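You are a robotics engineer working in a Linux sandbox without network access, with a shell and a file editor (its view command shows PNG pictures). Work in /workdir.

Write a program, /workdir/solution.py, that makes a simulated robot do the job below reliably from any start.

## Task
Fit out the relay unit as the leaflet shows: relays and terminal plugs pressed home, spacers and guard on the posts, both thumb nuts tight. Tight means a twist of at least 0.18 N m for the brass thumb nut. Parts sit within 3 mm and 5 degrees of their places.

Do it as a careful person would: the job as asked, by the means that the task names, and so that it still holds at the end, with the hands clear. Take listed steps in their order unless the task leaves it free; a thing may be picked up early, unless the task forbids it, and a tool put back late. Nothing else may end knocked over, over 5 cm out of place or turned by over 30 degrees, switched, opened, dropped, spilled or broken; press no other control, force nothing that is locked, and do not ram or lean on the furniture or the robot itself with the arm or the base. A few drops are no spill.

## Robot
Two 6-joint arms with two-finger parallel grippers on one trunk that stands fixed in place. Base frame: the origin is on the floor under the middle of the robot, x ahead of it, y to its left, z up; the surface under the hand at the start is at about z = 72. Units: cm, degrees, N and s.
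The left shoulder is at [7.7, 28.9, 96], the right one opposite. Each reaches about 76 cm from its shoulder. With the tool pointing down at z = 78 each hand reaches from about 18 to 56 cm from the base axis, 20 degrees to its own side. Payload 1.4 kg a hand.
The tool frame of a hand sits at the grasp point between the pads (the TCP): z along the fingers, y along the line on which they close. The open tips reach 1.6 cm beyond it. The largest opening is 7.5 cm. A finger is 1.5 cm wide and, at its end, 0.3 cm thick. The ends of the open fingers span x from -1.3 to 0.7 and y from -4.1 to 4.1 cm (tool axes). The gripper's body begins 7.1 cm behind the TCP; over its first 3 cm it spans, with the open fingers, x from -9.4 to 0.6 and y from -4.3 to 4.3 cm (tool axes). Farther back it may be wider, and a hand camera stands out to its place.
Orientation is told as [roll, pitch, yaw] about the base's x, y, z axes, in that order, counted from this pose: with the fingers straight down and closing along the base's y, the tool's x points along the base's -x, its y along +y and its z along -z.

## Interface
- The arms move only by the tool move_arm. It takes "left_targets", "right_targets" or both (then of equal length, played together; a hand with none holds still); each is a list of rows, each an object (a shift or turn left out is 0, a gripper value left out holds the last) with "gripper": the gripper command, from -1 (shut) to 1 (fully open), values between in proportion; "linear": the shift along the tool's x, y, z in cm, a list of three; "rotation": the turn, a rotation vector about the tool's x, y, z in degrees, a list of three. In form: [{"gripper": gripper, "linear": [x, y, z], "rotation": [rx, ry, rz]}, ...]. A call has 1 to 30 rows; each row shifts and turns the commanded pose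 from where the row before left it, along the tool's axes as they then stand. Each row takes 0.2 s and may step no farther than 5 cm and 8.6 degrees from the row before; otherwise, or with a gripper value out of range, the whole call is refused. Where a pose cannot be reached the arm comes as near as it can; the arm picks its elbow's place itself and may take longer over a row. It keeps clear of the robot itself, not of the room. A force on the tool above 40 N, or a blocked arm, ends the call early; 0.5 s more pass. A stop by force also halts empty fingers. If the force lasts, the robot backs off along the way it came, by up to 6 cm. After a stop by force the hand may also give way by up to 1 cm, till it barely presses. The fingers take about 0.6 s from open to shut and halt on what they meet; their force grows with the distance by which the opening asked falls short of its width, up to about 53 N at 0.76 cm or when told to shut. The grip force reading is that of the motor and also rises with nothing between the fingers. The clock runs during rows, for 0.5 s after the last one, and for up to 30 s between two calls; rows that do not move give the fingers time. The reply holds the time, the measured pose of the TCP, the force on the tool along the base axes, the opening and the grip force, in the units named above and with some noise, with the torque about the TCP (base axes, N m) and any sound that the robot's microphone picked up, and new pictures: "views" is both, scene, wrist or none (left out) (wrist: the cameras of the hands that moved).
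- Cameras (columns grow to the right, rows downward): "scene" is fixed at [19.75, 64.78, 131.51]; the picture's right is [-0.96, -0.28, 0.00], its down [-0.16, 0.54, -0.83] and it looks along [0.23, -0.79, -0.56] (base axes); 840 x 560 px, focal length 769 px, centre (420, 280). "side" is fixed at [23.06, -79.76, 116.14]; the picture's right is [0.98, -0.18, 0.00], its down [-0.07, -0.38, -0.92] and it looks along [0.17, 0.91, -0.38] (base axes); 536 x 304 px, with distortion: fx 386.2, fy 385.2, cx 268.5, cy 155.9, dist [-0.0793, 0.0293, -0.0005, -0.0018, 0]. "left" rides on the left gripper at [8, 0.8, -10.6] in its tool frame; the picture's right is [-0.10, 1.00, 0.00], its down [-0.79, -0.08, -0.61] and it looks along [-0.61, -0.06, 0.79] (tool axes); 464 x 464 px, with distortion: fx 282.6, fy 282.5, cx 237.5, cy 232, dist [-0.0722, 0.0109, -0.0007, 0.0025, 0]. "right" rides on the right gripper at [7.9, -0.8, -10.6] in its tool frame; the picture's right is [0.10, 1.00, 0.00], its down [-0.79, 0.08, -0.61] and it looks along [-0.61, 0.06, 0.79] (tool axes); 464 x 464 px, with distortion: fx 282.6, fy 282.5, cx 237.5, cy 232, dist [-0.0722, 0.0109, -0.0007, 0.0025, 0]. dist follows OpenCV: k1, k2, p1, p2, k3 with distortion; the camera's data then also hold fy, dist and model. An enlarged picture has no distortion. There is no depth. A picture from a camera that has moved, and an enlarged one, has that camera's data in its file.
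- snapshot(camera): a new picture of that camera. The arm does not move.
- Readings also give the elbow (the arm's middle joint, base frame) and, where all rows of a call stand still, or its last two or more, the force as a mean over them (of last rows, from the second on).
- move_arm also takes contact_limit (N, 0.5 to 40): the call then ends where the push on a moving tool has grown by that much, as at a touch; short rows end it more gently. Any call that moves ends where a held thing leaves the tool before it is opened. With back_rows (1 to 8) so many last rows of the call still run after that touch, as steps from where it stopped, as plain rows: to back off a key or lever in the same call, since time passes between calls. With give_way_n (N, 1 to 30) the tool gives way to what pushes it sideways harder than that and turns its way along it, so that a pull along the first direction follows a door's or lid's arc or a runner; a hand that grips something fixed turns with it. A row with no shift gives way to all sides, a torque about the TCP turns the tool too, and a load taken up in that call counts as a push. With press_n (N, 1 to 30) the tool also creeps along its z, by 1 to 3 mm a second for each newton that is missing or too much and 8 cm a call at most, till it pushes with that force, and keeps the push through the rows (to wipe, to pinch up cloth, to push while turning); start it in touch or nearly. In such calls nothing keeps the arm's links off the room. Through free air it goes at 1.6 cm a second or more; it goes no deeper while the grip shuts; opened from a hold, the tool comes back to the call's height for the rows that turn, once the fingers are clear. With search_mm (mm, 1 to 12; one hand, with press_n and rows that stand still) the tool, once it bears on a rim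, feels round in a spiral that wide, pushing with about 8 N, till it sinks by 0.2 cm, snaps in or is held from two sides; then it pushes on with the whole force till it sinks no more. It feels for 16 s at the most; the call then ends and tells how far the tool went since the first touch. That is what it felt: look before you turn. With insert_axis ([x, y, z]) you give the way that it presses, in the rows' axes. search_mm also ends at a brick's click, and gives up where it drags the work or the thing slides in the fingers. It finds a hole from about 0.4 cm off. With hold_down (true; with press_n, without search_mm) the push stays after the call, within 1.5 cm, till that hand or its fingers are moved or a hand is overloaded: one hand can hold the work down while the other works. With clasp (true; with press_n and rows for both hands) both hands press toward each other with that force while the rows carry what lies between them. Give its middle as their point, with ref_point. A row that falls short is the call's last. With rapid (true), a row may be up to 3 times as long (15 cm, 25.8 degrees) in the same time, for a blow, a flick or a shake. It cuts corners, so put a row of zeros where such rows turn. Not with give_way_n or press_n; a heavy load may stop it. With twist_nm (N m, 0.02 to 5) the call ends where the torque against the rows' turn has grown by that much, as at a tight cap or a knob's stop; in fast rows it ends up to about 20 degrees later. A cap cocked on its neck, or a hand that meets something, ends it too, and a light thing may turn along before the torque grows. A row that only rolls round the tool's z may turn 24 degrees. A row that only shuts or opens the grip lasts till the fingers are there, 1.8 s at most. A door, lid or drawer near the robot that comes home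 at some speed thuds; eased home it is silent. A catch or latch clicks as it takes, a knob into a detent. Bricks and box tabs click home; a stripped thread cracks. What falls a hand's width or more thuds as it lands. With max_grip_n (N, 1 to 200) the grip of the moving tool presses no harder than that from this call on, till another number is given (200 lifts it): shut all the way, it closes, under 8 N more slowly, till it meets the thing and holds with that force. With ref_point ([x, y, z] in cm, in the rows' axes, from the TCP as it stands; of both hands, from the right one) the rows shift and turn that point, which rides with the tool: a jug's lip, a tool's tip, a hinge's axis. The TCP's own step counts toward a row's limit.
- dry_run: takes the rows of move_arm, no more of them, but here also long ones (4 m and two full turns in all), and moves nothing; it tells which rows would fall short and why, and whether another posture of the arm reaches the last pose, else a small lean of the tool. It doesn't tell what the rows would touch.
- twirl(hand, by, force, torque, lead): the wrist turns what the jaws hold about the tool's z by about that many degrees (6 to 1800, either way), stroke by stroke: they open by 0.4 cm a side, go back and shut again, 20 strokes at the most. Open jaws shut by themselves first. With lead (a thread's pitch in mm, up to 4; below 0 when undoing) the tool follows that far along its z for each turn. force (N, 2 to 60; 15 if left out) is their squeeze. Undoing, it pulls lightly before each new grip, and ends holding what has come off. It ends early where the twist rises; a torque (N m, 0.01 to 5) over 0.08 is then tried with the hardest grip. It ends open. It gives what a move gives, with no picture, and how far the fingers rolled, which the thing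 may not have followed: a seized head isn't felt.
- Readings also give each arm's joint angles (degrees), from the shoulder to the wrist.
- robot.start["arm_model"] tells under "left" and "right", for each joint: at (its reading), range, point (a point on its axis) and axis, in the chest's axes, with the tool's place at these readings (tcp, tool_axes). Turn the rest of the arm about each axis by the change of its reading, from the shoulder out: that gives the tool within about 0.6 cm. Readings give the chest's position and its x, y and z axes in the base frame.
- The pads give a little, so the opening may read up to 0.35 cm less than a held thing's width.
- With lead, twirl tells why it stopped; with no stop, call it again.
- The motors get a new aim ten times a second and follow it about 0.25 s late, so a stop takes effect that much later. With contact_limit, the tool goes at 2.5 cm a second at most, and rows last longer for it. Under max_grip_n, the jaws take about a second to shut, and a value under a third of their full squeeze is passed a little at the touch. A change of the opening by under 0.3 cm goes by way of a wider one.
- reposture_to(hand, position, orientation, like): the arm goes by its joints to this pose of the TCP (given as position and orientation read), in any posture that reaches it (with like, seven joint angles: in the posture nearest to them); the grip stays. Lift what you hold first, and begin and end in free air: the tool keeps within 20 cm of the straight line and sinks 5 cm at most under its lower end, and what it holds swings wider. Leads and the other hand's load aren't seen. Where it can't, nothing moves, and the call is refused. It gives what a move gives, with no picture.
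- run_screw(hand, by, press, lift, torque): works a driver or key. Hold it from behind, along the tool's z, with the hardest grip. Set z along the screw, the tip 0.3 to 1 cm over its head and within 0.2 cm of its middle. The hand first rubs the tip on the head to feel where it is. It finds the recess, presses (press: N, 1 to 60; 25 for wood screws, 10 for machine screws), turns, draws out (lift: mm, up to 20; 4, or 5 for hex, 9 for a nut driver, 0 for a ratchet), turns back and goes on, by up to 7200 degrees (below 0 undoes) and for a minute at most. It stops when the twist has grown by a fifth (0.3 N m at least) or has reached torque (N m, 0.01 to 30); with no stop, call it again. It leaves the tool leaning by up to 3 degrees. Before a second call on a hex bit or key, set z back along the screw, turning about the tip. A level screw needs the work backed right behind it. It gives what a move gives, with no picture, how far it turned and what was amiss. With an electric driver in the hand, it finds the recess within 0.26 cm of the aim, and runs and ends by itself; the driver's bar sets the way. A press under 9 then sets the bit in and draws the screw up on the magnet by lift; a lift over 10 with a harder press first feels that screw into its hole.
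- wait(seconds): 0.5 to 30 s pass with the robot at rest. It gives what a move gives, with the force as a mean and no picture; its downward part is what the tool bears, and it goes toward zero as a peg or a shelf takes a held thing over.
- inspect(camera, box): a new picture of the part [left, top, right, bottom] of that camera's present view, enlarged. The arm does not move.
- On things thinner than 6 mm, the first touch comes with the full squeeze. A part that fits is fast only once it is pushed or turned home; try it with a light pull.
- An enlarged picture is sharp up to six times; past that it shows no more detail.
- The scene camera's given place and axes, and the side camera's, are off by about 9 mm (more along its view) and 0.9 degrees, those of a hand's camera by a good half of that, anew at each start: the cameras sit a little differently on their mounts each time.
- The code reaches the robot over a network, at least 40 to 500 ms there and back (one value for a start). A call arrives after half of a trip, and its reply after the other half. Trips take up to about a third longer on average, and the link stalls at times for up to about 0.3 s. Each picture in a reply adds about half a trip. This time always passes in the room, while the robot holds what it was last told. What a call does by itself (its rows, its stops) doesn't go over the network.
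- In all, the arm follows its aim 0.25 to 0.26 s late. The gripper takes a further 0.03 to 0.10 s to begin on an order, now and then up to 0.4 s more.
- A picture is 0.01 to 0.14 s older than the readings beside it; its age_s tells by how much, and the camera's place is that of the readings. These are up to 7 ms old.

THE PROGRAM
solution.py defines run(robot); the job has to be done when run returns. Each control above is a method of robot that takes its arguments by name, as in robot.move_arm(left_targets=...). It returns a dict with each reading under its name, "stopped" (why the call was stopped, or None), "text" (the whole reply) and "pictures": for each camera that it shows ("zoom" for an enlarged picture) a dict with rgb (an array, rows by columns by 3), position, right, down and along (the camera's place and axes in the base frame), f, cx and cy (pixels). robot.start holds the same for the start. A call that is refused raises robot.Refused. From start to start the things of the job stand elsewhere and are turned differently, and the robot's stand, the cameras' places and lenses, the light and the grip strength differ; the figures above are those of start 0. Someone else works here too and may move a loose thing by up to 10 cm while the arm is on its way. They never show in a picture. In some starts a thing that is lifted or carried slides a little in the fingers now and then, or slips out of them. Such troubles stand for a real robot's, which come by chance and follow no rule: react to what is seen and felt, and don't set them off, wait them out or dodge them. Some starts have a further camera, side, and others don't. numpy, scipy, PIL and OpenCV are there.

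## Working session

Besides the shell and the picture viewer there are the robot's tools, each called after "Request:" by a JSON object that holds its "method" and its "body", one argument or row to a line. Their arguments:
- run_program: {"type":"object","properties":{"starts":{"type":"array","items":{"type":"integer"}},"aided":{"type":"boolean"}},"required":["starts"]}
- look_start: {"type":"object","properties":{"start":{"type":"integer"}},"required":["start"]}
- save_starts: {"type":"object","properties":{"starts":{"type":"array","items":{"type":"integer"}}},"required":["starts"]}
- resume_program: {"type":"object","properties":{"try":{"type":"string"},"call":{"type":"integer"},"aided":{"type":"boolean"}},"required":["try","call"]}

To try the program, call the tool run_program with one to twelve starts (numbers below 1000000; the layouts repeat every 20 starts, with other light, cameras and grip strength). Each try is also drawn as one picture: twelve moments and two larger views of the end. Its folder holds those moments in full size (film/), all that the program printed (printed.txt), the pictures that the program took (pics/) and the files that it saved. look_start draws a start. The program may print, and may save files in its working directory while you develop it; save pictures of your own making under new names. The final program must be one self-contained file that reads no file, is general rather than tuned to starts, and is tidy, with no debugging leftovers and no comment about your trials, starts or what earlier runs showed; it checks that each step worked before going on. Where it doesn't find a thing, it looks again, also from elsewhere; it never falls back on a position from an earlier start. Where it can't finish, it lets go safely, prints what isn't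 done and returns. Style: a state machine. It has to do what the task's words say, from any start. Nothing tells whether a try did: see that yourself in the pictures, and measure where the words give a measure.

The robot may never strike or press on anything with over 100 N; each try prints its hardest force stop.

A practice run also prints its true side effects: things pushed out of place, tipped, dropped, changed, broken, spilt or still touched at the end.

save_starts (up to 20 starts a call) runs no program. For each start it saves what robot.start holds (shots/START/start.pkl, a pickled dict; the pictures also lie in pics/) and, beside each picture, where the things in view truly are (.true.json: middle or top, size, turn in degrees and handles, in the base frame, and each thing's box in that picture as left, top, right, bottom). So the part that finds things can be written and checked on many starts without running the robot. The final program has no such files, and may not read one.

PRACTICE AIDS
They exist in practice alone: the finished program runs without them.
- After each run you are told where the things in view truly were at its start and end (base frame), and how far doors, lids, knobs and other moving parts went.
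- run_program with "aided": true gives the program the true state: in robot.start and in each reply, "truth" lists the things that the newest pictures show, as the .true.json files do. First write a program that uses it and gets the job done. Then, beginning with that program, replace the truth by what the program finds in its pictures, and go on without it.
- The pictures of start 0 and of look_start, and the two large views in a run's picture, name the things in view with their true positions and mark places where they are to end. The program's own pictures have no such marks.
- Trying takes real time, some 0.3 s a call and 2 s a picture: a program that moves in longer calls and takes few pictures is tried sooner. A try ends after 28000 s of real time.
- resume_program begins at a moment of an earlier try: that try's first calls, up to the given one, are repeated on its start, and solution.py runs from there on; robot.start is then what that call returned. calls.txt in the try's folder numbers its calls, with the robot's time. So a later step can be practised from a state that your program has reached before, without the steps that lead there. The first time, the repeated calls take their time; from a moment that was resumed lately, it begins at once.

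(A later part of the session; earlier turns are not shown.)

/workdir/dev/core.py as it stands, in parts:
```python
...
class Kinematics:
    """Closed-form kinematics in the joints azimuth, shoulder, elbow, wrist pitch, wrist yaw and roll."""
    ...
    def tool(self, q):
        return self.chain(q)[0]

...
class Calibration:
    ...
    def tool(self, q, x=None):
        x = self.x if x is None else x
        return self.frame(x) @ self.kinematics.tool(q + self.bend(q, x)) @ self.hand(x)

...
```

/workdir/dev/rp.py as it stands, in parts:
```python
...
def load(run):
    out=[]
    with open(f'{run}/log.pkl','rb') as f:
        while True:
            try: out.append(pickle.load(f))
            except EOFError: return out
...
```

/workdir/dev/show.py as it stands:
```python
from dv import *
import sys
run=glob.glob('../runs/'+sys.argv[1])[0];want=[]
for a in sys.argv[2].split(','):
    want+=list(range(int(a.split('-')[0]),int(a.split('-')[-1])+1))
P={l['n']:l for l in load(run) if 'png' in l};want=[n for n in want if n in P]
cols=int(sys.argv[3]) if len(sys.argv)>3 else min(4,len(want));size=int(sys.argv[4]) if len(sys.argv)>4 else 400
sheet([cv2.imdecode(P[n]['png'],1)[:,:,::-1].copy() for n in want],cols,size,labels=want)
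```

Request:
{"method": "run_program", "body": {
  "starts": [121,122,123,124,126,128,131,134,135,138]
}}

```text
start 121: the program ran to its end; ended at 1490 s after 951 calls; force stops 0; side effects: none; picture: runs/019_start121/film.png
truly, at the start (base frame, cm): white spacer middle [29.1, -7.8, 74.4], turned 57.0 degrees; white spacer middle [31.0, 20.9, 74.4], turned -119.0 degrees; relay guard middle [37.1, -7.4, 73.7], turned -88.0 degrees; yellow relay middle [32.6, 10.0, 75.0], turned -121.0 degrees; yellow relay middle [57.6, 1.9, 73.0], turned 160.0 degrees; yellow relay middle [47.8, -14.7, 75.0], turned -131.0 degrees; orange terminal plug middle [29.7, -1.3, 72.7], turned 104.0 degrees; green terminal plug middle [51.5, 13.2, 73.9], turned -141.0 degrees; blue terminal plug middle [43.0, 13.4, 73.9], turned -89.0 degrees; brass thumb nut middle [58.4, -28.1, 72.6], turned -1.0 degrees; brass thumb nut middle [46.6, -26.6, 72.6], turned -1.0 degrees; relay unit middle [48.7, -0.3, 76.7], turned -90.0 degrees; relay unit leaflet middle [66.9, -2.8, 86.5], turned -90.0 degrees
truly, at the end (base frame, cm): white spacer middle [50.3, -7.1, 76.5], turned 55.0 degrees; white spacer middle [50.6, 6.5, 76.5], turned -126.0 degrees; relay guard middle [50.5, -0.3, 78.8], turned -91.0 degrees; yellow relay middle [50.3, -4.0, 76.5], turned -91.0 degrees; yellow relay middle [50.5, 3.4, 76.5], turned -91.0 degrees; yellow relay middle [50.4, -0.3, 76.5], turned -91.0 degrees; orange terminal plug middle [45.8, 4.8, 75.1], turned -92.0 degrees; green terminal plug middle [45.7, 0.3, 75.1], turned -91.0 degrees; blue terminal plug middle [45.6, -4.8, 75.1], turned -91.0 degrees; brass thumb nut middle [50.5, 6.5, 80.0], turned 21.0 degrees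; brass thumb nut middle [50.3, -7.1, 80.0], turned -86.0 degrees
The relay unit is fitted out.

start 122: the program ran to its end; ended at 1572 s after 910 calls; force stops 0; side effects: none; picture: runs/019_start122/film.png
truly, at the start (base frame, cm): white spacer middle [34.9, 5.1, 75.3], turned 121.0 degrees; white spacer middle [38.0, 11.5, 75.3], turned -117.0 degrees; relay guard middle [32.8, -16.1, 74.3], turned -92.0 degrees; yellow relay middle [33.9, 0.6, 75.0], turned 132.0 degrees; yellow relay middle [41.9, 7.5, 75.0], turned 68.0 degrees; yellow relay middle [27.3, 9.1, 75.0], turned 95.0 degrees; orange terminal plug middle [46.3, 7.6, 73.9], turned 108.0 degrees; green terminal plug middle [33.2, 12.0, 73.9], turned 16.0 degrees; blue terminal plug middle [25.2, -19.1, 73.0], turned -94.0 degrees; brass thumb nut middle [59.2, -30.6, 72.6], turned 12.0 degrees; brass thumb nut middle [27.5, -0.6, 73.5], turned -134.0 degrees; relay unit middle [43.7, -5.3, 76.7], turned -90.0 degrees; relay unit leaflet middle [62.0, -4.6, 86.5], turned -89.0 degrees
truly, at the end (base frame, cm): white spacer middle [45.5, -12.0, 76.5], turned 167.0 degrees; white spacer middle [45.3, 1.5, 76.5], turned -165.0 degrees; relay guard middle [45.5, -5.3, 78.8], turned -90.0 degrees; yellow relay middle [45.4, -5.3, 76.5], turned -89.0 degrees; yellow relay middle [45.4, -1.6, 76.5], turned -89.0 degrees; yellow relay middle [45.5, -9.0, 76.5], turned -89.0 degrees; orange terminal plug middle [40.7, -0.3, 75.1], turned -89.0 degrees; green terminal plug middle [40.7, -4.8, 75.1], turned -89.0 degrees; blue terminal plug middle [40.8, -9.9, 75.1], turned -90.0 degrees; brass thumb nut middle [45.4, 1.5, 80.0], turned 150.0 degrees; brass thumb nut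 middle [45.5, -12.1, 80.0], turned 168.0 degrees
The relay unit is fitted out.

start 123: the program ran to its end; ended at 343 s after 180 calls; force stops 0; side effects: none; picture: runs/019_start123/film.png
truly, at the start (base frame, cm): white spacer middle [25.5, 9.0, 74.4], turned -120.0 degrees; white spacer middle [42.8, 10.6, 75.3], turned -60.0 degrees; relay guard middle [32.5, -22.3, 74.6], turned -89.0 degrees; yellow relay middle [55.1, 10.6, 73.3], turned -75.0 degrees; yellow relay middle [41.2, -21.4, 75.0], turned -98.0 degrees; yellow relay middle [48.1, -20.9, 75.0], turned 46.0 degrees; orange terminal plug middle [25.0, 3.1, 72.7], turned -108.0 degrees; green terminal plug middle [24.3, -15.1, 73.0], turned -14.0 degrees; blue terminal plug middle [27.1, -27.5, 73.9], turned 139.0 degrees; brass thumb nut middle [39.4, -32.3, 72.6], turned 170.0 degrees; brass thumb nut middle [31.9, -7.5, 73.5], turned 143.0 degrees; relay unit leaflet middle [61.4, -12.4, 86.5], turned -91.0 degrees; relay unit middle [43.7, -5.3, 76.7], turned -90.0 degrees
truly, at the end (base frame, cm): white spacer middle [25.5, 9.0, 74.4], turned -120.0 degrees; white spacer middle [42.8, 10.6, 75.3], turned -60.0 degrees; relay guard middle [32.5, -22.3, 74.6], turned -89.0 degrees; yellow relay middle [55.1, 10.6, 73.3], turned -75.0 degrees; yellow relay middle [45.5, -5.3, 76.5], turned -90.0 degrees; yellow relay middle [45.5, -9.0, 76.5], turned -90.0 degrees; orange terminal plug middle [25.0, 3.1, 72.7], turned -108.0 degrees; green terminal plug middle [24.3, -15.1, 73.0], turned -14.0 degrees; blue terminal plug middle [27.1, -27.5, 73.9], turned 139.0 degrees; brass thumb nut middle [39.4, -32.3, 72.6], turned 170.0 degrees; brass thumb nut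 middle [31.9, -7.5, 73.5], turned 143.0 degrees
Not done: 1 relay not fitted, 1 orange plug not fitted, 1 green plug not fitted, 1 blue plug not fitted, 2 spacer not fitted, 1 guard not fitted, 2 nut not fitted

start 124: the program ran to its end; ended at 913 s after 479 calls; force stops 0; side effects: relay spacer0 is still touched; picture: runs/019_start124/film.png
truly, at the start (base frame, cm): white spacer middle [38.8, 5.3, 75.3], turned -152.0 degrees; white spacer middle [59.8, 25.5, 74.4], turned 66.0 degrees; relay guard middle [37.5, -12.3, 74.6], turned -89.0 degrees; yellow relay middle [37.4, 14.6, 75.0], turned 23.0 degrees; yellow relay middle [36.7, 9.5, 75.0], turned 10.0 degrees; yellow relay middle [37.7, 21.5, 75.0], turned -105.0 degrees; orange terminal plug middle [46.6, 19.3, 73.9], turned -49.0 degrees; green terminal plug middle [47.9, -21.4, 73.6], turned -73.0 degrees; blue terminal plug middle [44.5, -15.7, 73.9], turned 167.0 degrees; brass thumb nut middle [30.5, 9.0, 72.8], turned 44.0 degrees; brass thumb nut middle [51.9, -12.9, 73.5], turned -159.0 degrees; relay unit middle [48.7, 4.7, 76.7], turned -90.0 degrees; relay unit leaflet middle [67.1, 0.3, 86.5], turned -91.0 degrees
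truly, at the end (base frame, cm): white spacer middle [50.6, 12.1, 83.8], turned 135.0 degrees; white spacer middle [36.6, 4.5, 75.3], turned -91.0 degrees; relay guard middle [37.5, -12.3, 74.6], turned -89.0 degrees; yellow relay middle [50.6, 1.6, 76.5], turned -90.0 degrees; yellow relay middle [50.8, 5.4, 76.7], turned -90.0 degrees; yellow relay middle [50.6, 9.1, 76.7], turned -90.0 degrees; orange terminal plug middle [46.0, 10.3, 75.1], turned -90.0 degrees; green terminal plug middle [45.9, 5.8, 75.1], turned -90.0 degrees; blue terminal plug middle [46.0, 0.7, 75.1], turned -90.0 degrees; brass thumb nut middle [30.5, 9.0, 72.8], turned 44.0 degrees; brass thumb nut middle [51.9, -12.9, 73.5], turned -159.0 degrees; relay unit middle [48.8, 5.3, 76.7], turned -90.0 degrees; relay unit leaflet middle [67.1, 0.3, 86.5], turned -91.0 degrees

start 126: the program ran to its end; ended at 1295 s after 803 calls; force stops 0; side effects: none; picture: runs/019_start126/film.png
truly, at the start (base frame, cm): white spacer middle [55.4, 10.0, 75.3], turned 168.0 degrees; white spacer middle [45.6, 5.2, 75.3], turned -131.0 degrees; relay guard middle [43.0, -19.2, 74.6], turned -96.0 degrees; yellow relay middle [63.3, 10.1, 73.3], turned 92.0 degrees; yellow relay middle [45.2, 9.8, 75.0], turned 115.0 degrees; yellow relay middle [55.6, -29.4, 75.0], turned -103.0 degrees; orange terminal plug middle [45.8, 17.6, 73.0], turned -35.0 degrees; green terminal plug middle [40.3, 6.5, 73.9], turned -17.0 degrees; blue terminal plug middle [53.6, -23.8, 73.9], turned -52.0 degrees; brass thumb nut middle [37.9, -1.8, 73.5], turned -166.0 degrees; brass thumb nut middle [36.7, -10.3, 73.5], turned 132.0 degrees; relay unit middle [53.7, -5.3, 76.7], turned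 -90.0 degrees
truly, at the end (base frame, cm): white spacer middle [55.6, 1.3, 76.5], turned 147.0 degrees; white spacer middle [52.3, -22.3, 75.3], turned -96.0 degrees; relay guard middle [43.0, -19.2, 74.6], turned -96.0 degrees; yellow relay middle [55.6, -1.7, 76.5], turned -90.0 degrees; yellow relay middle [55.5, -5.4, 76.5], turned -90.0 degrees; yellow relay middle [55.5, -9.1, 76.5], turned -90.0 degrees; orange terminal plug middle [50.9, -0.4, 75.1], turned -90.0 degrees; green terminal plug middle [50.8, -4.9, 75.1], turned -90.0 degrees; blue terminal plug middle [50.8, -10.0, 75.1], turned -90.0 degrees; brass thumb nut middle [37.9, -1.8, 73.5], turned -166.0 degrees; brass thumb nut middle [36.7, -10.3, 73.5], turned 132.0 degrees
Not done: 1 spacer not fitted, 1 guard not fitted, 2 nut not fitted

start 128: the program ran to its end; ended at 427 s after 220 calls; force stops 0; side effects: relay unit is still touched; picture: runs/019_start128/film.png
truly, at the start (base frame, cm): white spacer middle [48.2, -15.1, 75.3], turned -171.0 degrees; white spacer middle [45.7, 21.0, 74.4], turned -17.0 degrees; relay guard middle [42.5, -17.3, 74.6], turned -89.0 degrees; yellow relay middle [55.1, 14.1, 75.0], turned 41.0 degrees; yellow relay middle [41.3, -4.5, 75.0], turned -40.0 degrees; yellow relay middle [45.2, 7.2, 75.0], turned 6.0 degrees; orange terminal plug middle [42.6, 1.1, 73.9], turned -84.0 degrees; green terminal plug middle [53.7, -26.2, 73.6], turned 141.0 degrees; blue terminal plug middle [34.1, -12.6, 72.7], turned 86.0 degrees; brass thumb nut middle [61.4, -16.6, 72.8], turned 44.0 degrees; brass thumb nut middle [38.2, 13.8, 73.5], turned -67.0 degrees
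truly, at the end (base frame, cm): white spacer middle [48.2, -15.1, 75.3], turned -171.0 degrees; white spacer middle [45.7, 21.0, 74.4], turned -17.0 degrees; relay guard middle [42.5, -17.3, 74.6], turned -89.0 degrees; yellow relay middle [49.6, 14.8, 73.9], turned 88.0 degrees; yellow relay middle [53.6, 2.7, 77.5], turned -93.0 degrees; yellow relay middle [53.4, -1.0, 77.5], turned -93.0 degrees; orange terminal plug middle [42.6, 1.1, 73.9], turned -84.0 degrees; green terminal plug middle [53.7, -26.2, 73.6], turned 141.0 degrees; blue terminal plug middle [34.1, -12.6, 72.7], turned 86.0 degrees; brass thumb nut middle [61.4, -16.6, 72.8], turned 44.0 degrees; brass thumb nut middle [38.2, 13.8, 73.5], turned -67.0 degrees; relay unit middle [51.8, 2.8, 77.5], turned -93.0 degrees; relay unit leaflet middle [72.6, -3.0, 86.5], turned -90.0 degrees

start 131: the program ran to its end; ended at 515 s after 302 calls; force stops 0; side effects: none; picture: runs/019_start131/film.png
truly, at the start (base frame, cm): white spacer middle [58.3, 26.4, 74.4], turned 13.0 degrees; white spacer middle [39.0, -15.8, 75.3], turned 55.0 degrees; relay guard middle [32.5, -12.3, 74.6], turned -89.0 degrees; yellow relay middle [34.5, 1.1, 75.0], turned 51.0 degrees; yellow relay middle [23.8, 0.5, 74.1], turned 177.0 degrees; yellow relay middle [39.0, 18.3, 75.0], turned 45.0 degrees; orange terminal plug middle [43.0, -10.8, 73.9], turned 175.0 degrees; green terminal plug middle [26.8, -19.8, 73.9], turned 137.0 degrees; blue terminal plug middle [25.3, 16.5, 73.5], turned 125.0 degrees; brass thumb nut middle [51.3, -8.6, 73.0], turned 30.0 degrees; brass thumb nut middle [32.9, 10.9, 73.5], turned -131.0 degrees; relay unit middle [43.7, 4.7, 76.7], turned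 -90.0 degrees; relay unit leaflet middle [61.9, 2.2, 86.5], turned -90.0 degrees
truly, at the end (base frame, cm): white spacer middle [58.3, 26.4, 74.4], turned 13.0 degrees; white spacer middle [39.0, -15.8, 75.3], turned 55.0 degrees; relay guard middle [32.5, -12.3, 74.6], turned -89.0 degrees; yellow relay middle [45.6, 1.1, 76.5], turned -90.0 degrees; yellow relay middle [45.6, 8.5, 76.6], turned -90.0 degrees; yellow relay middle [45.5, 4.8, 76.5], turned -90.0 degrees; orange terminal plug middle [40.8, 9.8, 75.1], turned -90.0 degrees; green terminal plug middle [26.8, -19.8, 73.9], turned 137.0 degrees; blue terminal plug middle [25.3, 16.5, 73.5], turned 125.0 degrees; brass thumb nut middle [51.3, -8.6, 73.0], turned 30.0 degrees; brass thumb nut middle [32.9, 10.9, 73.5], turned -131.0 degrees; relay unit middle [43.7, 4.8, 76.7], turned -90.0 degrees; relay unit leaflet middle [61.9, 2.2, 86.5], turned -90.0 degrees

start 134: the program ran to its end; ended at 1430 s after 815 calls; force stops 0; side effects: none; picture: runs/019_start134/film.png
truly, at the start (base frame, cm): white spacer middle [52.3, 5.2, 75.3], turned 54.0 degrees; white spacer middle [43.7, 5.3, 75.3], turned 140.0 degrees; relay guard middle [41.9, -27.1, 74.6], turned -93.0 degrees; yellow relay middle [35.6, 12.0, 74.1], turned -155.0 degrees; yellow relay middle [44.0, 12.4, 74.1], turned -168.0 degrees; yellow relay middle [42.8, -2.7, 75.0], turned -121.0 degrees; orange terminal plug middle [34.8, 1.5, 73.0], turned -66.0 degrees; green terminal plug middle [53.4, -38.6, 73.0], turned -96.0 degrees; blue terminal plug middle [42.0, -15.0, 73.9], turned -117.0 degrees; brass thumb nut middle [35.2, -20.3, 72.6], turned 112.0 degrees; brass thumb nut middle [56.3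, -30.8, 73.5], turned 162.0 degrees; relay unit middle [53.7, -10.3, 76.7], turned -90.0 degrees; relay unit leaflet middle [70.8, -14.5, 86.5], turned -87.0 degrees
truly, at the end (base frame, cm): white spacer middle [39.7, -5.3, 73.5], turned 125.0 degrees; white spacer middle [43.0, -6.9, 73.5], turned 44.0 degrees; relay guard middle [41.9, -27.1, 74.6], turned -93.0 degrees; yellow relay middle [55.5, -14.0, 76.5], turned -90.0 degrees; yellow relay middle [55.7, -6.6, 76.6], turned -90.0 degrees; yellow relay middle [55.5, -10.3, 76.5], turned -90.0 degrees; orange terminal plug middle [50.9, -5.3, 75.1], turned -91.0 degrees; green terminal plug middle [50.8, -9.8, 75.1], turned -90.0 degrees; blue terminal plug middle [50.9, -14.9, 75.1], turned -90.0 degrees; brass thumb nut middle [35.2, -20.3, 72.6], turned 112.0 degrees; brass thumb nut middle [56.3, -30.8, 73.5], turned 162.0 degrees
Not done: 2 spacer not fitted, 1 guard not fitted, 2 nut not fitted

start 135: the program ran to its end; ended at 286 s after 175 calls; force stops 0; side effects: none; picture: runs/019_start135/film.png
truly, at the start (base frame, cm): white spacer middle [25.6, 1.0, 74.4], turned 29.0 degrees; white spacer middle [37.4, -23.1, 75.3], turned -65.0 degrees; relay guard middle [32.4, -24.3, 74.6], turned -85.0 degrees; yellow relay middle [31.5, -10.7, 75.0], turned -81.0 degrees; yellow relay middle [24.0, -15.0, 73.0], turned 174.0 degrees; yellow relay middle [33.0, -2.8, 75.0], turned -58.0 degrees; orange terminal plug middle [43.3, -23.3, 73.9], turned -84.0 degrees; green terminal plug middle [38.6, 4.5, 73.9], turned 85.0 degrees; blue terminal plug middle [31.3, 4.5, 73.9], turned 144.0 degrees; brass thumb nut middle [42.9, -36.3, 72.8], turned -91.0 degrees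; brass thumb nut middle [39.4, -27.2, 73.5], turned 93.0 degrees; relay unit middle [43.7, -10.3, 76.7], turned -90.0 degrees; relay unit leaflet middle [58.7, -17.8, 86.5], turned -88.0 degrees
truly, at the end (base frame, cm): white spacer middle [25.6, 1.0, 74.4], turned 29.0 degrees; white spacer middle [37.4, -23.1, 75.3], turned -65.0 degrees; relay guard middle [32.4, -24.3, 74.6], turned -85.0 degrees; yellow relay middle [45.5, -10.3, 76.5], turned -90.0 degrees; yellow relay middle [29.3, -8.3, 73.9], turned 150.0 degrees; yellow relay middle [45.5, -6.6, 76.5], turned -90.0 degrees; orange terminal plug middle [43.3, -23.3, 73.9], turned -84.0 degrees; green terminal plug middle [38.6, 4.5, 73.9], turned 85.0 degrees; blue terminal plug middle [31.3, 4.5, 73.9], turned 144.0 degrees; brass thumb nut middle [42.9, -36.3, 72.8], turned -91.0 degrees; brass thumb nut middle [39.4, -27.2, 73.5], turned 93.0 degrees; relay unit middle [43.7, -10.3, 76.7], turned -90.0 degrees; relay unit leaflet middle [58.7, -17.8, 86.5], turned -88.0 degrees

start 138: the program ran to its end; ended at 277 s after 183 calls; force stops 0; side effects: none; picture: runs/019_start138/film.png
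truly, at the start (base frame, cm): white spacer middle [23.6, -1.5, 74.4], turned -141.0 degrees; white spacer middle [43.1, 20.5, 75.3], turned -154.0 degrees; relay guard middle [33.6, -11.7, 74.6], turned -90.0 degrees; yellow relay middle [52.7, 20.2, 73.3], turned 85.0 degrees; yellow relay middle [38.0, 22.0, 75.0], turned -16.0 degrees; yellow relay middle [24.4, 23.0, 73.4], turned -12.0 degrees; orange terminal plug middle [43.4, -7.9, 73.9], turned -88.0 degrees; green terminal plug middle [32.3, 8.5, 73.9], turned -178.0 degrees; blue terminal plug middle [43.0, -22.3, 73.0], turned 34.0 degrees; brass thumb nut middle [25.3, 6.6, 73.2], turned 83.0 degrees; brass thumb nut middle [36.4, -24.6, 72.6], turned -163.0 degrees; relay unit middle [43.7, 4.7, 76.7], turned -90.0 degrees; relay unit leaflet middle [61.8, 0.9, 86.5], turned -92.0 degrees
truly, at the end (base frame, cm): white spacer middle [23.6, -1.5, 74.4], turned -141.0 degrees; white spacer middle [43.1, 20.5, 75.3], turned -154.0 degrees; relay guard middle [33.6, -11.7, 74.6], turned -90.0 degrees; yellow relay middle [45.5, 1.0, 76.5], turned -90.0 degrees; yellow relay middle [45.5, 4.7, 76.5], turned -90.0 degrees; yellow relay middle [24.4, 23.0, 73.4], turned -12.0 degrees; orange terminal plug middle [43.4, -7.9, 73.9], turned -88.0 degrees; green terminal plug middle [32.3, 8.5, 73.9], turned -178.0 degrees; blue terminal plug middle [43.0, -22.3, 73.0], turned 34.0 degrees; brass thumb nut middle [25.3, 6.6, 73.2], turned 83.0 degrees; brass thumb nut middle [36.4, -24.6, 72.6], turned -163.0 degrees; relay unit middle [43.7, 4.7, 76.7], turned -90.0 degrees
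```

```bash
cd /workdir/runs; for d in 019_*; do echo "== $d $(tail -1 $d/out.txt) setbacks $(grep -c SETBACK $d/out.txt)"; grep SETBACK $d/out.txt | sort | uniq -c | cut -c1-150; done
```

```text
== 019_start121 cpu 100 wall 1492 setbacks 0
== 019_start122 cpu 91 wall 1593 setbacks 0
== 019_start123 cpu 67 wall 357 setbacks 0
== 019_start124 cpu 74 wall 813 setbacks 6
      1 SETBACK Setback('the fingers did not close on the green plug')
      5 SETBACK Setback('the spacer has slid too far in the fingers')
== 019_start126 cpu 128 wall 1008 setbacks 6
      4 SETBACK Setback('the relay is not seen where it was')
      2 SETBACK Setback('the spacer is not seen as it should sit in the fingers')
== 019_start128 cpu 36 wall 427 setbacks 5
      4 SETBACK Setback('the fingers did not get round the relay')
      1 SETBACK Setback('the relay is not seen as it should sit in the fingers')
== 019_start131 cpu 37 wall 508 setbacks 5
      1 SETBACK Setback('the fingers did not get round the green plug')
      3 SETBACK Setback('the hand was stopped with the green plug')
      1 SETBACK Setback('the right arm was held up on its way')
== 019_start134 cpu 166 wall 1192 setbacks 3
      1 SETBACK Setback('the fingers did not get round the spacer')
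      2 SETBACK Setback('the spacer has slid too far in the fingers')
== 019_start135 cpu 45 wall 278 setbacks 5
      5 SETBACK Setback('the right arm was held up on its way')
== 019_start138 cpu 24 wall 256 setbacks 5
      5 SETBACK Setback('the left arm was held up on its way')
```

```bash
cd /workdir/runs; for s in 123 135 138; do echo "=========== $s"; grep -v -E '^(pic|checkpoint|mount|spots)' 019_start$s/out.txt | awk '/## CHOOSE/{n++} n>=3' | cut -c1-190 | head -42; done
```

```text
=========== 123
## CHOOSE relay clock 176
## EXAMINE relay clock 176
examine relay [50, 51] [9.92 15.41 -0.78 -12.07 88.85 12.30] sup 0.85 match 0.76 lead 0.18
## PICK relay clock 191
## MAKE_ROOM relay clock 191
## CHOOSE relay clock 191
## EXAMINE relay clock 191
examine relay [52, 53] [9.98 15.47 -0.77 -12.16 88.87 12.30] sup 0.86 match 0.77 lead 0.21
## PICK relay clock 201
## MAKE_ROOM relay clock 201
## CHOOSE relay clock 201
## EXAMINE relay clock 201
examine relay [54, 55] [9.98 15.46 -0.86 -12.22 88.80 12.38] sup 0.86 match 0.76 lead 0.19
## PICK relay clock 211
## MAKE_ROOM relay clock 211
## CHOOSE relay clock 211
## EXAMINE relay clock 211
examine relay [56, 57] [9.92 15.41 -0.81 -12.13 88.88 12.34] sup 0.84 match 0.77 lead 0.16
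## PICK relay clock 221
## MAKE_ROOM relay clock 221
## CHOOSE relay clock 221
## EXAMINE relay clock 221
examine relay [58, 59] [10.00 15.44 -0.81 -12.09 89.02 12.24] sup 0.82 match 0.77 lead 0.16
## PICK relay clock 231
## MAKE_ROOM relay clock 231
## CHOOSE relay clock 231
## EXAMINE relay clock 231
examine relay [60, 61] [9.95 15.45 -0.82 -12.12 88.85 12.37] sup 0.86 match 0.77 lead 0.19
## PICK relay clock 241
## MAKE_ROOM relay clock 241
## CHOOSE relay clock 241
## EXAMINE relay clock 241
examine relay [62, 63] [9.96 15.42 -0.88 -12.15 88.86 12.34] sup 0.84 match 0.77 lead 0.16
## PICK relay clock 250
## MAKE_ROOM relay clock 250
## CHOOSE relay clock 250
## EXAMINE relay clock 250
examine relay [64, 65] [9.96 15.45 -0.78 -12.01 89.12 12.16] sup 0.82 match 0.77 lead 0.14
## PICK relay clock 261
## MAKE_ROOM relay clock 261
## CHOOSE relay clock 261
## EXAMINE relay clock 261
=========== 135
## CHOOSE relay clock 160
## EXAMINE relay clock 160
examine relay [50, 51] [-18.11 -4.32 -1.05 125.92 27.78 -117.25] sup 0.55 match 0.45 lead 0.03
examine relay [50, 51, 52] [-18.24 -4.09 -0.91 -58.56 -83.86 82.73] sup 0.95 match 0.63 lead 0.29
## PICK relay clock 172
  plan right width 2.7 total 15.1 tool [-1.70 9.90 19.45] at [-19.53 -4.55 -0.91]
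  pick fit [0.07 -0.11 -0.04 -0.49 0.10 -0.34] sup 0.93 match 0.84 pic 53
  at grasp [0.15 -0.03 0.04 0.11 0.46 -0.12]
  closed 2.63 2.7
  in hand [-0.08 -0.01 0.04 -0.12 -0.18 0.03] sup 0.93 match 0.79 | wide [-0.08 -0.01 0.04 -0.11 -0.20 0.02] sup 0.94 match 0.79 pic 54
## ROUTE relay clock 191
  route False [-12.98 1.46 -0.01 -80.93 -46.72 46.72] tool [2.56 10.02 -29.88]
## PUT_DOWN relay clock 191
## EXAMINE relay clock 203
examine relay [55, 56] [-13.13 1.31 -0.05 -80.50 -46.72 47.13] sup 0.91 match 0.81 lead 0.27
## PICK relay clock 211
  plan right width 2.7 total 10.0 tool [-39.08 10.36 145.85] at [-14.32 1.99 -0.01]
SETBACK Setback('the right arm was held up on its way')
## RECOVER relay clock 219
## CHOOSE relay clock 222
## EXAMINE relay clock 222
examine relay [57, 58] [-13.10 1.28 -0.09 -80.63 -46.70 47.06] sup 0.91 match 0.78 lead 0.28
## PICK relay clock 228
  plan right width 2.7 total 10.1 tool [-39.06 10.38 145.77] at [-14.28 1.96 -0.01]
SETBACK Setback('the right arm was held up on its way')
## RECOVER relay clock 236
## CHOOSE relay clock 239
## EXAMINE relay clock 239
examine relay [59, 60] [-13.10 1.27 -0.06 -80.55 -46.61 47.03] sup 0.93 match 0.80 lead 0.27
## PICK relay clock 245
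  plan right width 2.7 total 10.5 tool [-39.04 10.40 145.72] at [-14.29 1.95 -0.01]
SETBACK Setback('the right arm was held up on its way')
## RECOVER relay clock 252
## CHOOSE relay clock 256
## EXAMINE relay clock 256
examine relay [61, 62] [-13.07 1.30 -0.07 -80.43 -46.63 47.02] sup 0.92 match 0.80 lead 0.25
## PICK relay clock 262
  plan right width 2.7 total 11.4 tool [-39.05 10.39 145.74] at [-14.26 1.98 -0.01]
SETBACK Setback('the right arm was held up on its way')
## RECOVER relay clock 269
## CHOOSE relay clock 272
## EXAMINE relay clock 272
=========== 138
## CHOOSE relay clock 237
## EXAMINE relay clock 237
SETBACK Setback('the left arm was held up on its way')
## RECOVER relay clock 245
## CHOOSE relay clock 248
## EXAMINE relay clock 248
SETBACK Setback('the left arm was held up on its way')
## RECOVER relay clock 253
## CHOOSE relay clock 256
## EXAMINE relay clock 256
SETBACK Setback('the left arm was held up on its way')
## RECOVER relay clock 261
## CHOOSE relay clock 264
## EXAMINE relay clock 264
SETBACK Setback('the left arm was held up on its way')
## RECOVER relay clock 269
## CHOOSE relay clock 272
## EXAMINE relay clock 272
SETBACK Setback('the left arm was held up on its way')
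## RECOVER relay clock 277
DEV LIMIT
cpu 24 wall 256
```

```bash
cd /workdir/dev; cat > st.py <<'E'
"list stopped moves"
from rp import *
for run in sorted(glob.glob('../runs/'+sys.argv[1])):
    L=load(run);S=[l for l in L if l['kind']=='start'][0]['start'];K={s:Kinematics(S,s) for s in('left','right')}
    for l in L:
        if l['kind']=='move' and not l['ok'] and 'twist_nm' not in l['options']:
            k=K[l['side']];T=k.tool(l['q']);G_=k.tool(l['goal'])
            print(run[-3:],l['side'],'t%.0f'%l['clock'],len(l['rows']),'q',l['q'],'goal',l['goal'],'at',T[:3,3],'to',G_[:3,3],'F',l['F'])
print(k.low,k.high)
E
python3 st.py '019*'; ls ../runs/019_start135; grep -n -i -E 'reach|stop' ../runs/019_start135/calls.txt | head; sed -n 140,150p ../runs/019_start135/calls.txt | cut -c1-400
```

```text
131 right t432 5 q [31.50 83.26 132.42 -55.93 -17.49 70.83] goal [32.22 79.94 134.49 -61.63 -18.20 71.01] at [26.17 -18.84 78.62] to [25.96 -18.87 76.95] F [-0.3, -0.2, 0.5]
131 right t453 5 q [31.79 83.20 132.34 -55.39 -17.46 71.45] goal [32.40 79.93 134.53 -61.79 -18.13 70.97] at [25.98 -18.79 78.61] to [25.95 -18.78 76.94] F [0.3, 0.7, 0.8]
131 right t473 5 q [31.88 83.60 132.52 -55.57 -17.32 71.04] goal [32.68 79.97 134.60 -61.68 -18.25 71.31] at [25.97 -18.72 78.70] to [25.85 -18.74 76.94] F [-0.3, -0.5, 1.0]
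131 right t489 4 q [31.76 83.55 132.19 -55.17 -17.27 71.90] goal [31.75 83.23 132.91 -56.50 -17.60 70.58] at [26.09 -18.66 78.78] to [26.01 -18.87 78.47] F [0.7, -1.2, 4.6]
135 right t219 22 q [62.23 62.58 110.87 -48.99 -20.20 -45.31] goal [69.50 58.00 112.35 -51.02 -27.26 -74.17] at [26.76 -9.15 78.64] to [26.56 -7.44 77.75] F [0.0, -1.1, 1.3]
135 right t236 22 q [62.05 62.98 111.12 -48.66 -20.39 -46.60] goal [69.12 58.51 112.41 -50.74 -27.29 -74.51] at [26.87 -9.37 78.83] to [26.74 -7.54 77.99] F [0.4, 0.1, 1.0]
135 right t252 22 q [62.40 62.36 110.78 -48.65 -20.61 -45.63] goal [69.40 57.98 112.32 -50.98 -27.26 -74.12] at [26.75 -9.24 78.65] to [26.59 -7.48 77.75] F [0.4, -0.1, 1.2]
135 right t269 22 q [62.12 63.47 111.38 -48.68 -20.25 -46.14] goal [69.09 58.47 112.32 -50.70 -27.29 -74.51] at [26.77 -9.36 78.96] to [26.76 -7.52 78.00] F [-0.1, -0.1, 1.5]
135 right t286 22 q [62.36 62.93 111.02 -48.50 -20.54 -45.90] goal [69.00 58.46 112.30 -50.62 -27.28 -74.38] at [26.74 -9.30 78.85] to [26.78 -7.57 77.99] F [2.2, 2.7, -1.0]
138 left t245 22 q [-18.08 100.98 136.53 -40.96 -6.62 15.81] goal [-28.12 98.90 134.54 -37.56 12.45 -86.52] at [20.54 24.50 82.91] to [22.39 20.44 82.82] F [3.5, -1.2, -1.8]
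138 left t253 22 q [-18.24 101.16 136.59 -40.76 -6.50 15.85] goal [-28.12 98.90 134.54 -37.56 12.45 -86.52] at [20.46 24.52 82.94] to [22.39 20.44 82.82] F [-0.8, 0.6, -0.2]
138 left t261 22 q [-18.41 101.07 136.43 -40.77 -6.28 15.57] goal [-28.12 98.90 134.54 -37.56 12.45 -86.52] at [20.54 24.49 82.97] to [22.39 20.44 82.82] F [0.2, 1.0, -1.0]
138 left t269 22 q [-18.22 100.70 136.14 -40.59 -6.36 15.97] goal [-28.12 98.90 134.54 -37.56 12.45 -86.52] at [20.60 24.53 82.98] to [22.39 20.44 82.82] F [-0.5, 1.1, -0.3]
138 left t277 22 q [-18.18 101.29 136.51 -40.61 -6.30 15.80] goal [-28.12 98.90 134.54 -37.56 12.45 -86.52] at [20.50 24.58 83.00] to [22.39 20.44 82.82] F [-2.9, -0.2, -2.0]
[-172.99 -28.00 0.00 -164.23 -88.00 -118.00] [148.01 178.00 161.23 11.77 88.00 118.00]
calls.txt
cp115.pkl
cp143.pkl
cp146.pkl
cp151.pkl
cp154.pkl
cp159.pkl
cp162.pkl
cp167.pkl
cp170.pkl
cp175.pkl
cp30.pkl
cp45.pkl
cp73.pkl
cp86.pkl
film
film.png
log.pkl
out.txt
pics
printed.txt
solution.py
140 208.0 s inspect
141 211.2 s move_arm
142 211.3 s inspect
143 219.0 s move_arm
144 220.0 s move_arm
145 220.8 s move_arm
146 222.0 s move_arm
147 224.6 s move_arm
148 224.6 s inspect
149 227.8 s move_arm
150 227.9 s inspect
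```

```bash
cd /workdir/runs; f(){ grep -v -E '^(pic|checkpoint|mount|spots|  unit|  push)' 019_start$1/out.txt; }; echo ==128; f 128 | awk '/## CHOOSE/{n++} n>=3' | cut -c1-200 | head -70
```

```text
==128
## CHOOSE relay clock 198
## EXAMINE relay clock 198
examine relay [50, 51] [1.41 14.22 -0.47 0.57 0.38 131.16] sup 0.82 match 0.75 lead 1.60
## PICK relay clock 215
  plan left width 2.7 total 4.2 tool [14.36 -38.24 39.44] at [1.42 14.22 1.03]
  pick fit [0.06 0.13 -0.28 -0.12 -0.56 -0.12] sup 0.81 match 0.85 pic 52
  at grasp [0.05 0.01 0.02 -0.14 -0.09 -0.22]
  closed 2.62 2.7
  in hand [0.13 -0.01 0.27 0.01 1.49 -0.08] sup 0.85 match 0.86 | wide [0.11 -0.02 0.32 -0.21 1.28 -0.22] sup 0.77 match 0.87 pic 53
## ROUTE relay clock 231
  route True [1.80 3.70 1.00 0.00 0.00 0.00] tool [-32.57 -32.63 -85.73]
## INSERT relay clock 231
  in hand [0.16 0.00 0.26 0.19 0.40 -0.08] sup 0.74 match 0.83 | wide [0.11 -0.02 0.33 -0.12 1.12 -0.28] sup 0.77 match 0.85 pic 55
  measured [-0.53 -0.02 7.36 -0.46 0.08 0.19]
  in hand [0.14 0.01 0.20 -0.01 2.31 -0.37] sup 0.71 match 0.80 | wide [0.13 0.01 0.22 0.05 2.61 -0.28] sup 0.72 match 0.80 pic 57
  measured [-0.08 -0.02 1.76 1.81 -0.00 0.08]
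 peck [0.00 0.00]
  in hand [0.16 0.00 0.20 -0.09 1.69 -0.30] sup 0.80 match 0.79 | wide [0.14 0.01 0.23 0.07 1.83 -0.20] sup 0.81 match 0.79 pic 59
  measured [0.03 -0.01 0.97 -0.50 0.27 0.20]
  in hand [0.15 0.01 0.21 0.08 1.76 -0.43] sup 0.85 match 0.79 | wide [0.15 0.01 0.23 0.20 1.60 -0.29] sup 0.85 match 0.79 pic 61
  measured [0.02 0.08 0.63 -0.30 0.18 -0.02]
  in hand [0.22 -0.00 0.12 0.13 0.13 0.07] sup 0.62 match 0.77 | wide [-0.44 -0.02 1.00 -0.02 17.22 -0.21] sup 0.80 match 0.89 pic 63
  measured [0.01 -0.02 0.16 14.36 0.02 0.18]
  in hand [0.04 0.01 0.11 0.08 -0.47 -0.19] sup 0.39 match -0.02 | wide [-0.20 -0.04 -0.89 0.20 12.08 -0.02] sup 0.62 match 0.20 pic 65
SETBACK Setback('the relay is not seen as it should sit in the fingers')
## RECOVER relay clock 282
## CHOOSE relay clock 307
## EXAMINE relay clock 307
examine relay [66, 67] [-3.29 16.21 -0.25 86.25 -25.73 -27.13] sup 0.80 match 0.83 lead 0.25
## PICK relay clock 315
  plan left width 2.7 total 9.8 tool [32.28 17.23 -120.45] at [-4.05 15.07 -0.01]
  pick fit [0.33 0.08 -0.13 -0.23 -0.08 -0.04] sup 0.85 match 0.88 pic 68
  at grasp [0.32 -0.05 -0.43 0.34 0.46 0.25]
SETBACK Setback('the fingers did not get round the relay')
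## RECOVER relay clock 333
## CHOOSE relay clock 338
## EXAMINE relay clock 338
examine relay [69, 70] [-3.28 16.20 -0.24 85.98 -25.83 -27.20] sup 0.77 match 0.84 lead 0.25
## PICK relay clock 346
  plan left width 2.7 total 9.6 tool [32.31 17.20 -120.58] at [-4.04 15.06 -0.01]
  pick fit [0.31 0.07 -0.11 -0.88 0.16 -0.11] sup 0.75 match 0.85 pic 71
  at grasp [0.28 -0.14 -0.37 0.42 0.39 0.25]
SETBACK Setback('the fingers did not get round the relay')
## RECOVER relay clock 365
## CHOOSE relay clock 370
## EXAMINE relay clock 370
examine relay [72, 73] [-3.23 16.23 -0.26 86.06 -25.69 -27.27] sup 0.76 match 0.84 lead 0.24
## PICK relay clock 378
  plan left width 2.7 total 10.8 tool [32.30 17.21 -120.53] at [-4.00 15.09 -0.01]
  pick fit [0.27 0.07 -0.08 -0.61 0.10 -0.10] sup 0.75 match 0.89 pic 74
  at grasp [0.38 -0.11 -0.50 0.59 0.50 0.31]
SETBACK Setback('the fingers did not get round the relay')
## RECOVER relay clock 396
## CHOOSE relay clock 400
## EXAMINE relay clock 400
examine relay [75, 76] [-3.29 16.20 -0.21 86.05 -25.82 -27.18] sup 0.76 match 0.84 lead 0.26
## PICK relay clock 409
  plan left width 2.7 total 10.0 tool [32.30 17.20 -120.56] at [-4.05 15.07 -0.01]
  pick fit [0.29 0.06 -0.13 -0.20 0.04 -0.12] sup 0.85 match 0.84 pic 77
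  at grasp [0.32 -0.17 -0.45 0.62 0.49 0.21]
SETBACK Setback('the fingers did not get round the relay')
## RECOVER relay clock 426
DEV LIMIT
cpu 36 wall 427
```

View /workdir/runs/019_start128/film.png

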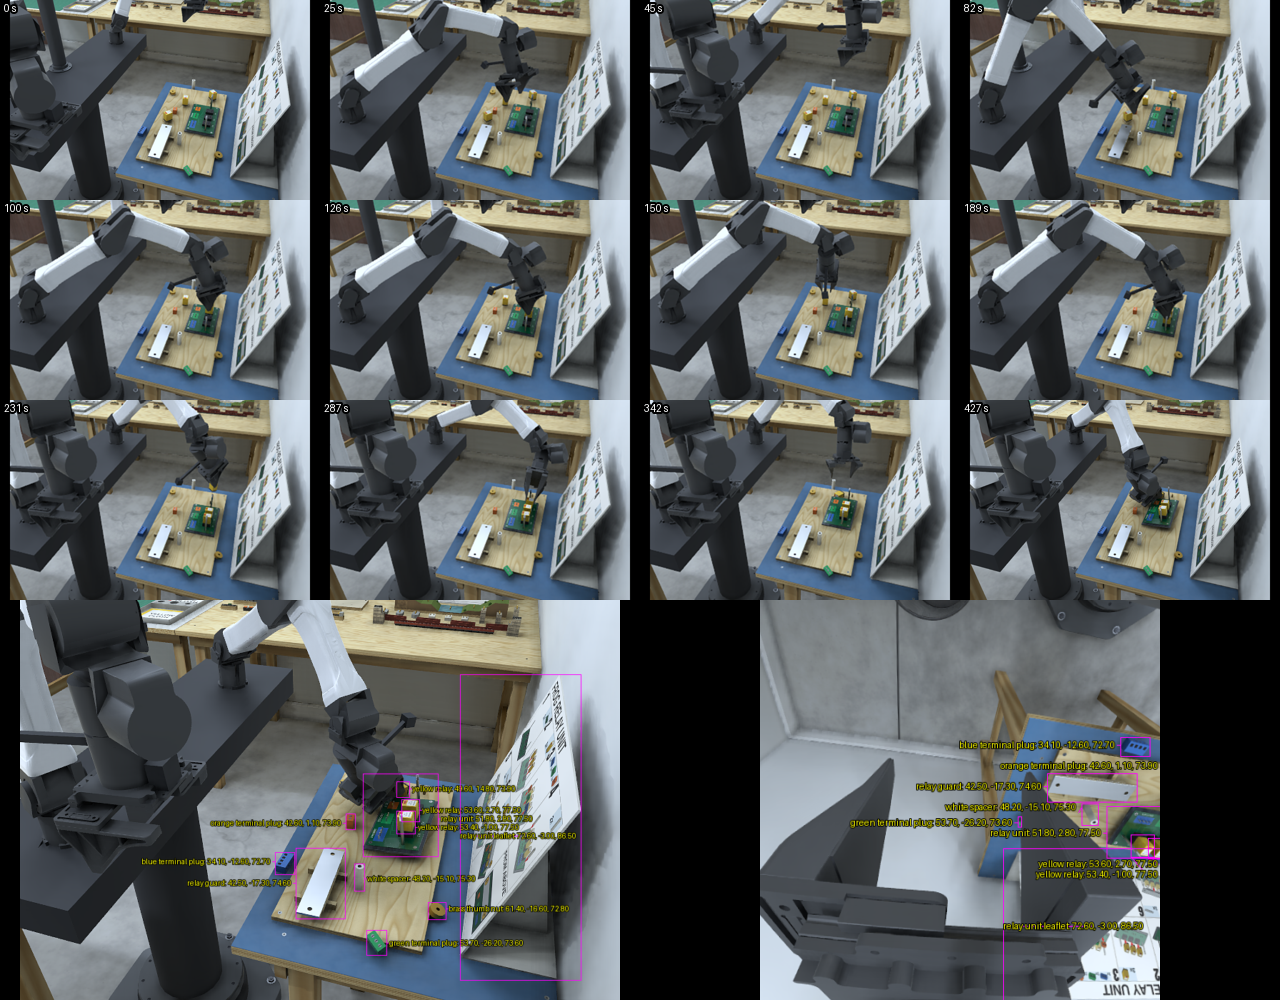

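```bash
cd /workdir/runs; awk '/## INSERT relay clock 231/{p=1} p' 019_start128/out.txt | head -32 | cut -c1-260; cd ../dev; python3 show.py 019_start128 59,61,63,65,64,66 3 430
```

```text
## INSERT relay clock 231
checkpoint 131 INSERT
  unit [-0.53 0.08 -0.03] [-0.24 0.12 0.05] sup 0.76 match 0.61 seen 894 pic 54
  in hand [0.16 0.00 0.26 0.19 0.40 -0.08] sup 0.74 match 0.83 | wide [0.11 -0.02 0.33 -0.12 1.12 -0.28] sup 0.77 match 0.85 pic 55
  measured [-0.53 -0.02 7.36 -0.46 0.08 0.19]
  unit [-0.49 -0.07 0.10] [-0.28 0.42 0.18] sup 0.83 match 0.61 seen 1024 pic 56
  in hand [0.14 0.01 0.20 -0.01 2.31 -0.37] sup 0.71 match 0.80 | wide [0.13 0.01 0.22 0.05 2.61 -0.28] sup 0.72 match 0.80 pic 57
  measured [-0.08 -0.02 1.76 1.81 -0.00 0.08]
 peck [0.00 0.00]
  unit [-0.46 -0.11 0.10] [-0.32 0.36 0.17] sup 0.80 match 0.57 seen 945 pic 58
  in hand [0.16 0.00 0.20 -0.09 1.69 -0.30] sup 0.80 match 0.79 | wide [0.14 0.01 0.23 0.07 1.83 -0.20] sup 0.81 match 0.79 pic 59
  measured [0.03 -0.01 0.97 -0.50 0.27 0.20]
  push -0.10 [-0.08 -0.09 0.60 -0.36 0.06 -0.20] F [-1.10 1.30 2.60] M [0.06 -0.10 0.02] w 2.62 
  unit [-0.35 0.07 0.14] [-0.32 0.44 -0.02] sup 0.81 match 0.61 seen 924 pic 60
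  in hand [0.15 0.01 0.21 0.08 1.76 -0.43] sup 0.85 match 0.79 | wide [0.15 0.01 0.23 0.20 1.60 -0.29] sup 0.85 match 0.79 pic 61
  measured [0.02 0.08 0.63 -0.30 0.18 -0.02]
  push -1.00 [-0.10 -0.07 0.55 -0.31 0.11 0.15] F [1.10 1.00 5.20] M [0.11 -0.03 -0.07] w 2.62 
  push -1.70 [-0.10 -0.10 0.47 -0.92 0.20 0.18] F [-2.30 2.50 6.20] M [0.12 0.02 -0.08] w 2.62 
  push -2.15 [-0.09 -0.10 0.45 -1.02 0.27 0.21] F [-2.40 2.80 8.00] M [0.14 0.04 -0.11] w 2.62 
  unit [-0.26 0.17 0.18] [-0.23 0.47 -0.07] sup 0.82 match 0.60 seen 918 pic 62
  in hand [0.22 -0.00 0.12 0.13 0.13 0.07] sup 0.62 match 0.77 | wide [-0.44 -0.02 1.00 -0.02 17.22 -0.21] sup 0.80 match 0.89 pic 63
  measured [0.01 -0.02 0.16 14.36 0.02 0.18]
  push -3.05 [-0.02 -0.05 0.10 -2.46 1.16 0.22] F [-2.80 3.20 7.50] M [0.21 0.08 -0.03] w 2.62 
  push -3.95 [0.01 -0.10 0.03 -3.34 1.55 0.12] F [-5.90 4.60 11.60] M [0.18 -0.04 -0.07] w 2.62 
  push -4.85 [0.03 -0.22 0.00 -4.69 2.09 0.17] F [-5.20 6.30 13.00] M [0.19 -0.02 -0.05] w 2.62 
  push -5.75 [0.06 -0.38 -0.00 -5.91 2.47 0.07] F [-9.30 8.20 14.70] M [0.15 -0.05 -0.10] w 2.62 
  push -6.65 [0.10 -0.54 -0.02 -7.19 2.70 -0.19] F [-9.30 8.80 16.60] M [0.24 -0.02 -0.07] w 2.62 
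  push -7.50 [0.08 -0.86 -0.10 -8.60 3.33 -0.42] F [-7.30 9.30 18.70] M [0.25 0.15 -0.06] w 2.64 
  push -7.90 [0.11 -0.97 -0.10 -9.25 3.69 -0.42] F [-7.40 8.70 17.70] M [0.15 0.15 -0.10] w 2.64 
  push -8.48 [0.06 -1.31 -0.33 -10.07 3.74 -0.82] F [-8.80 7.50 17.90] M [0.24 0.06 0.15] w 2.64 
  unit [-0.34 0.26 0.22] [0.07 0.62 -0.33] sup 0.69 match 0.30 seen 273 pic 64
  in hand [0.04 0.01 0.11 0.08 -0.47 -0.19] sup 0.39 match -0.02 | wide [-0.20 -0.04 -0.89 0.20 12.08 -0.02] sup 0.62 match 0.20 pic 65
```

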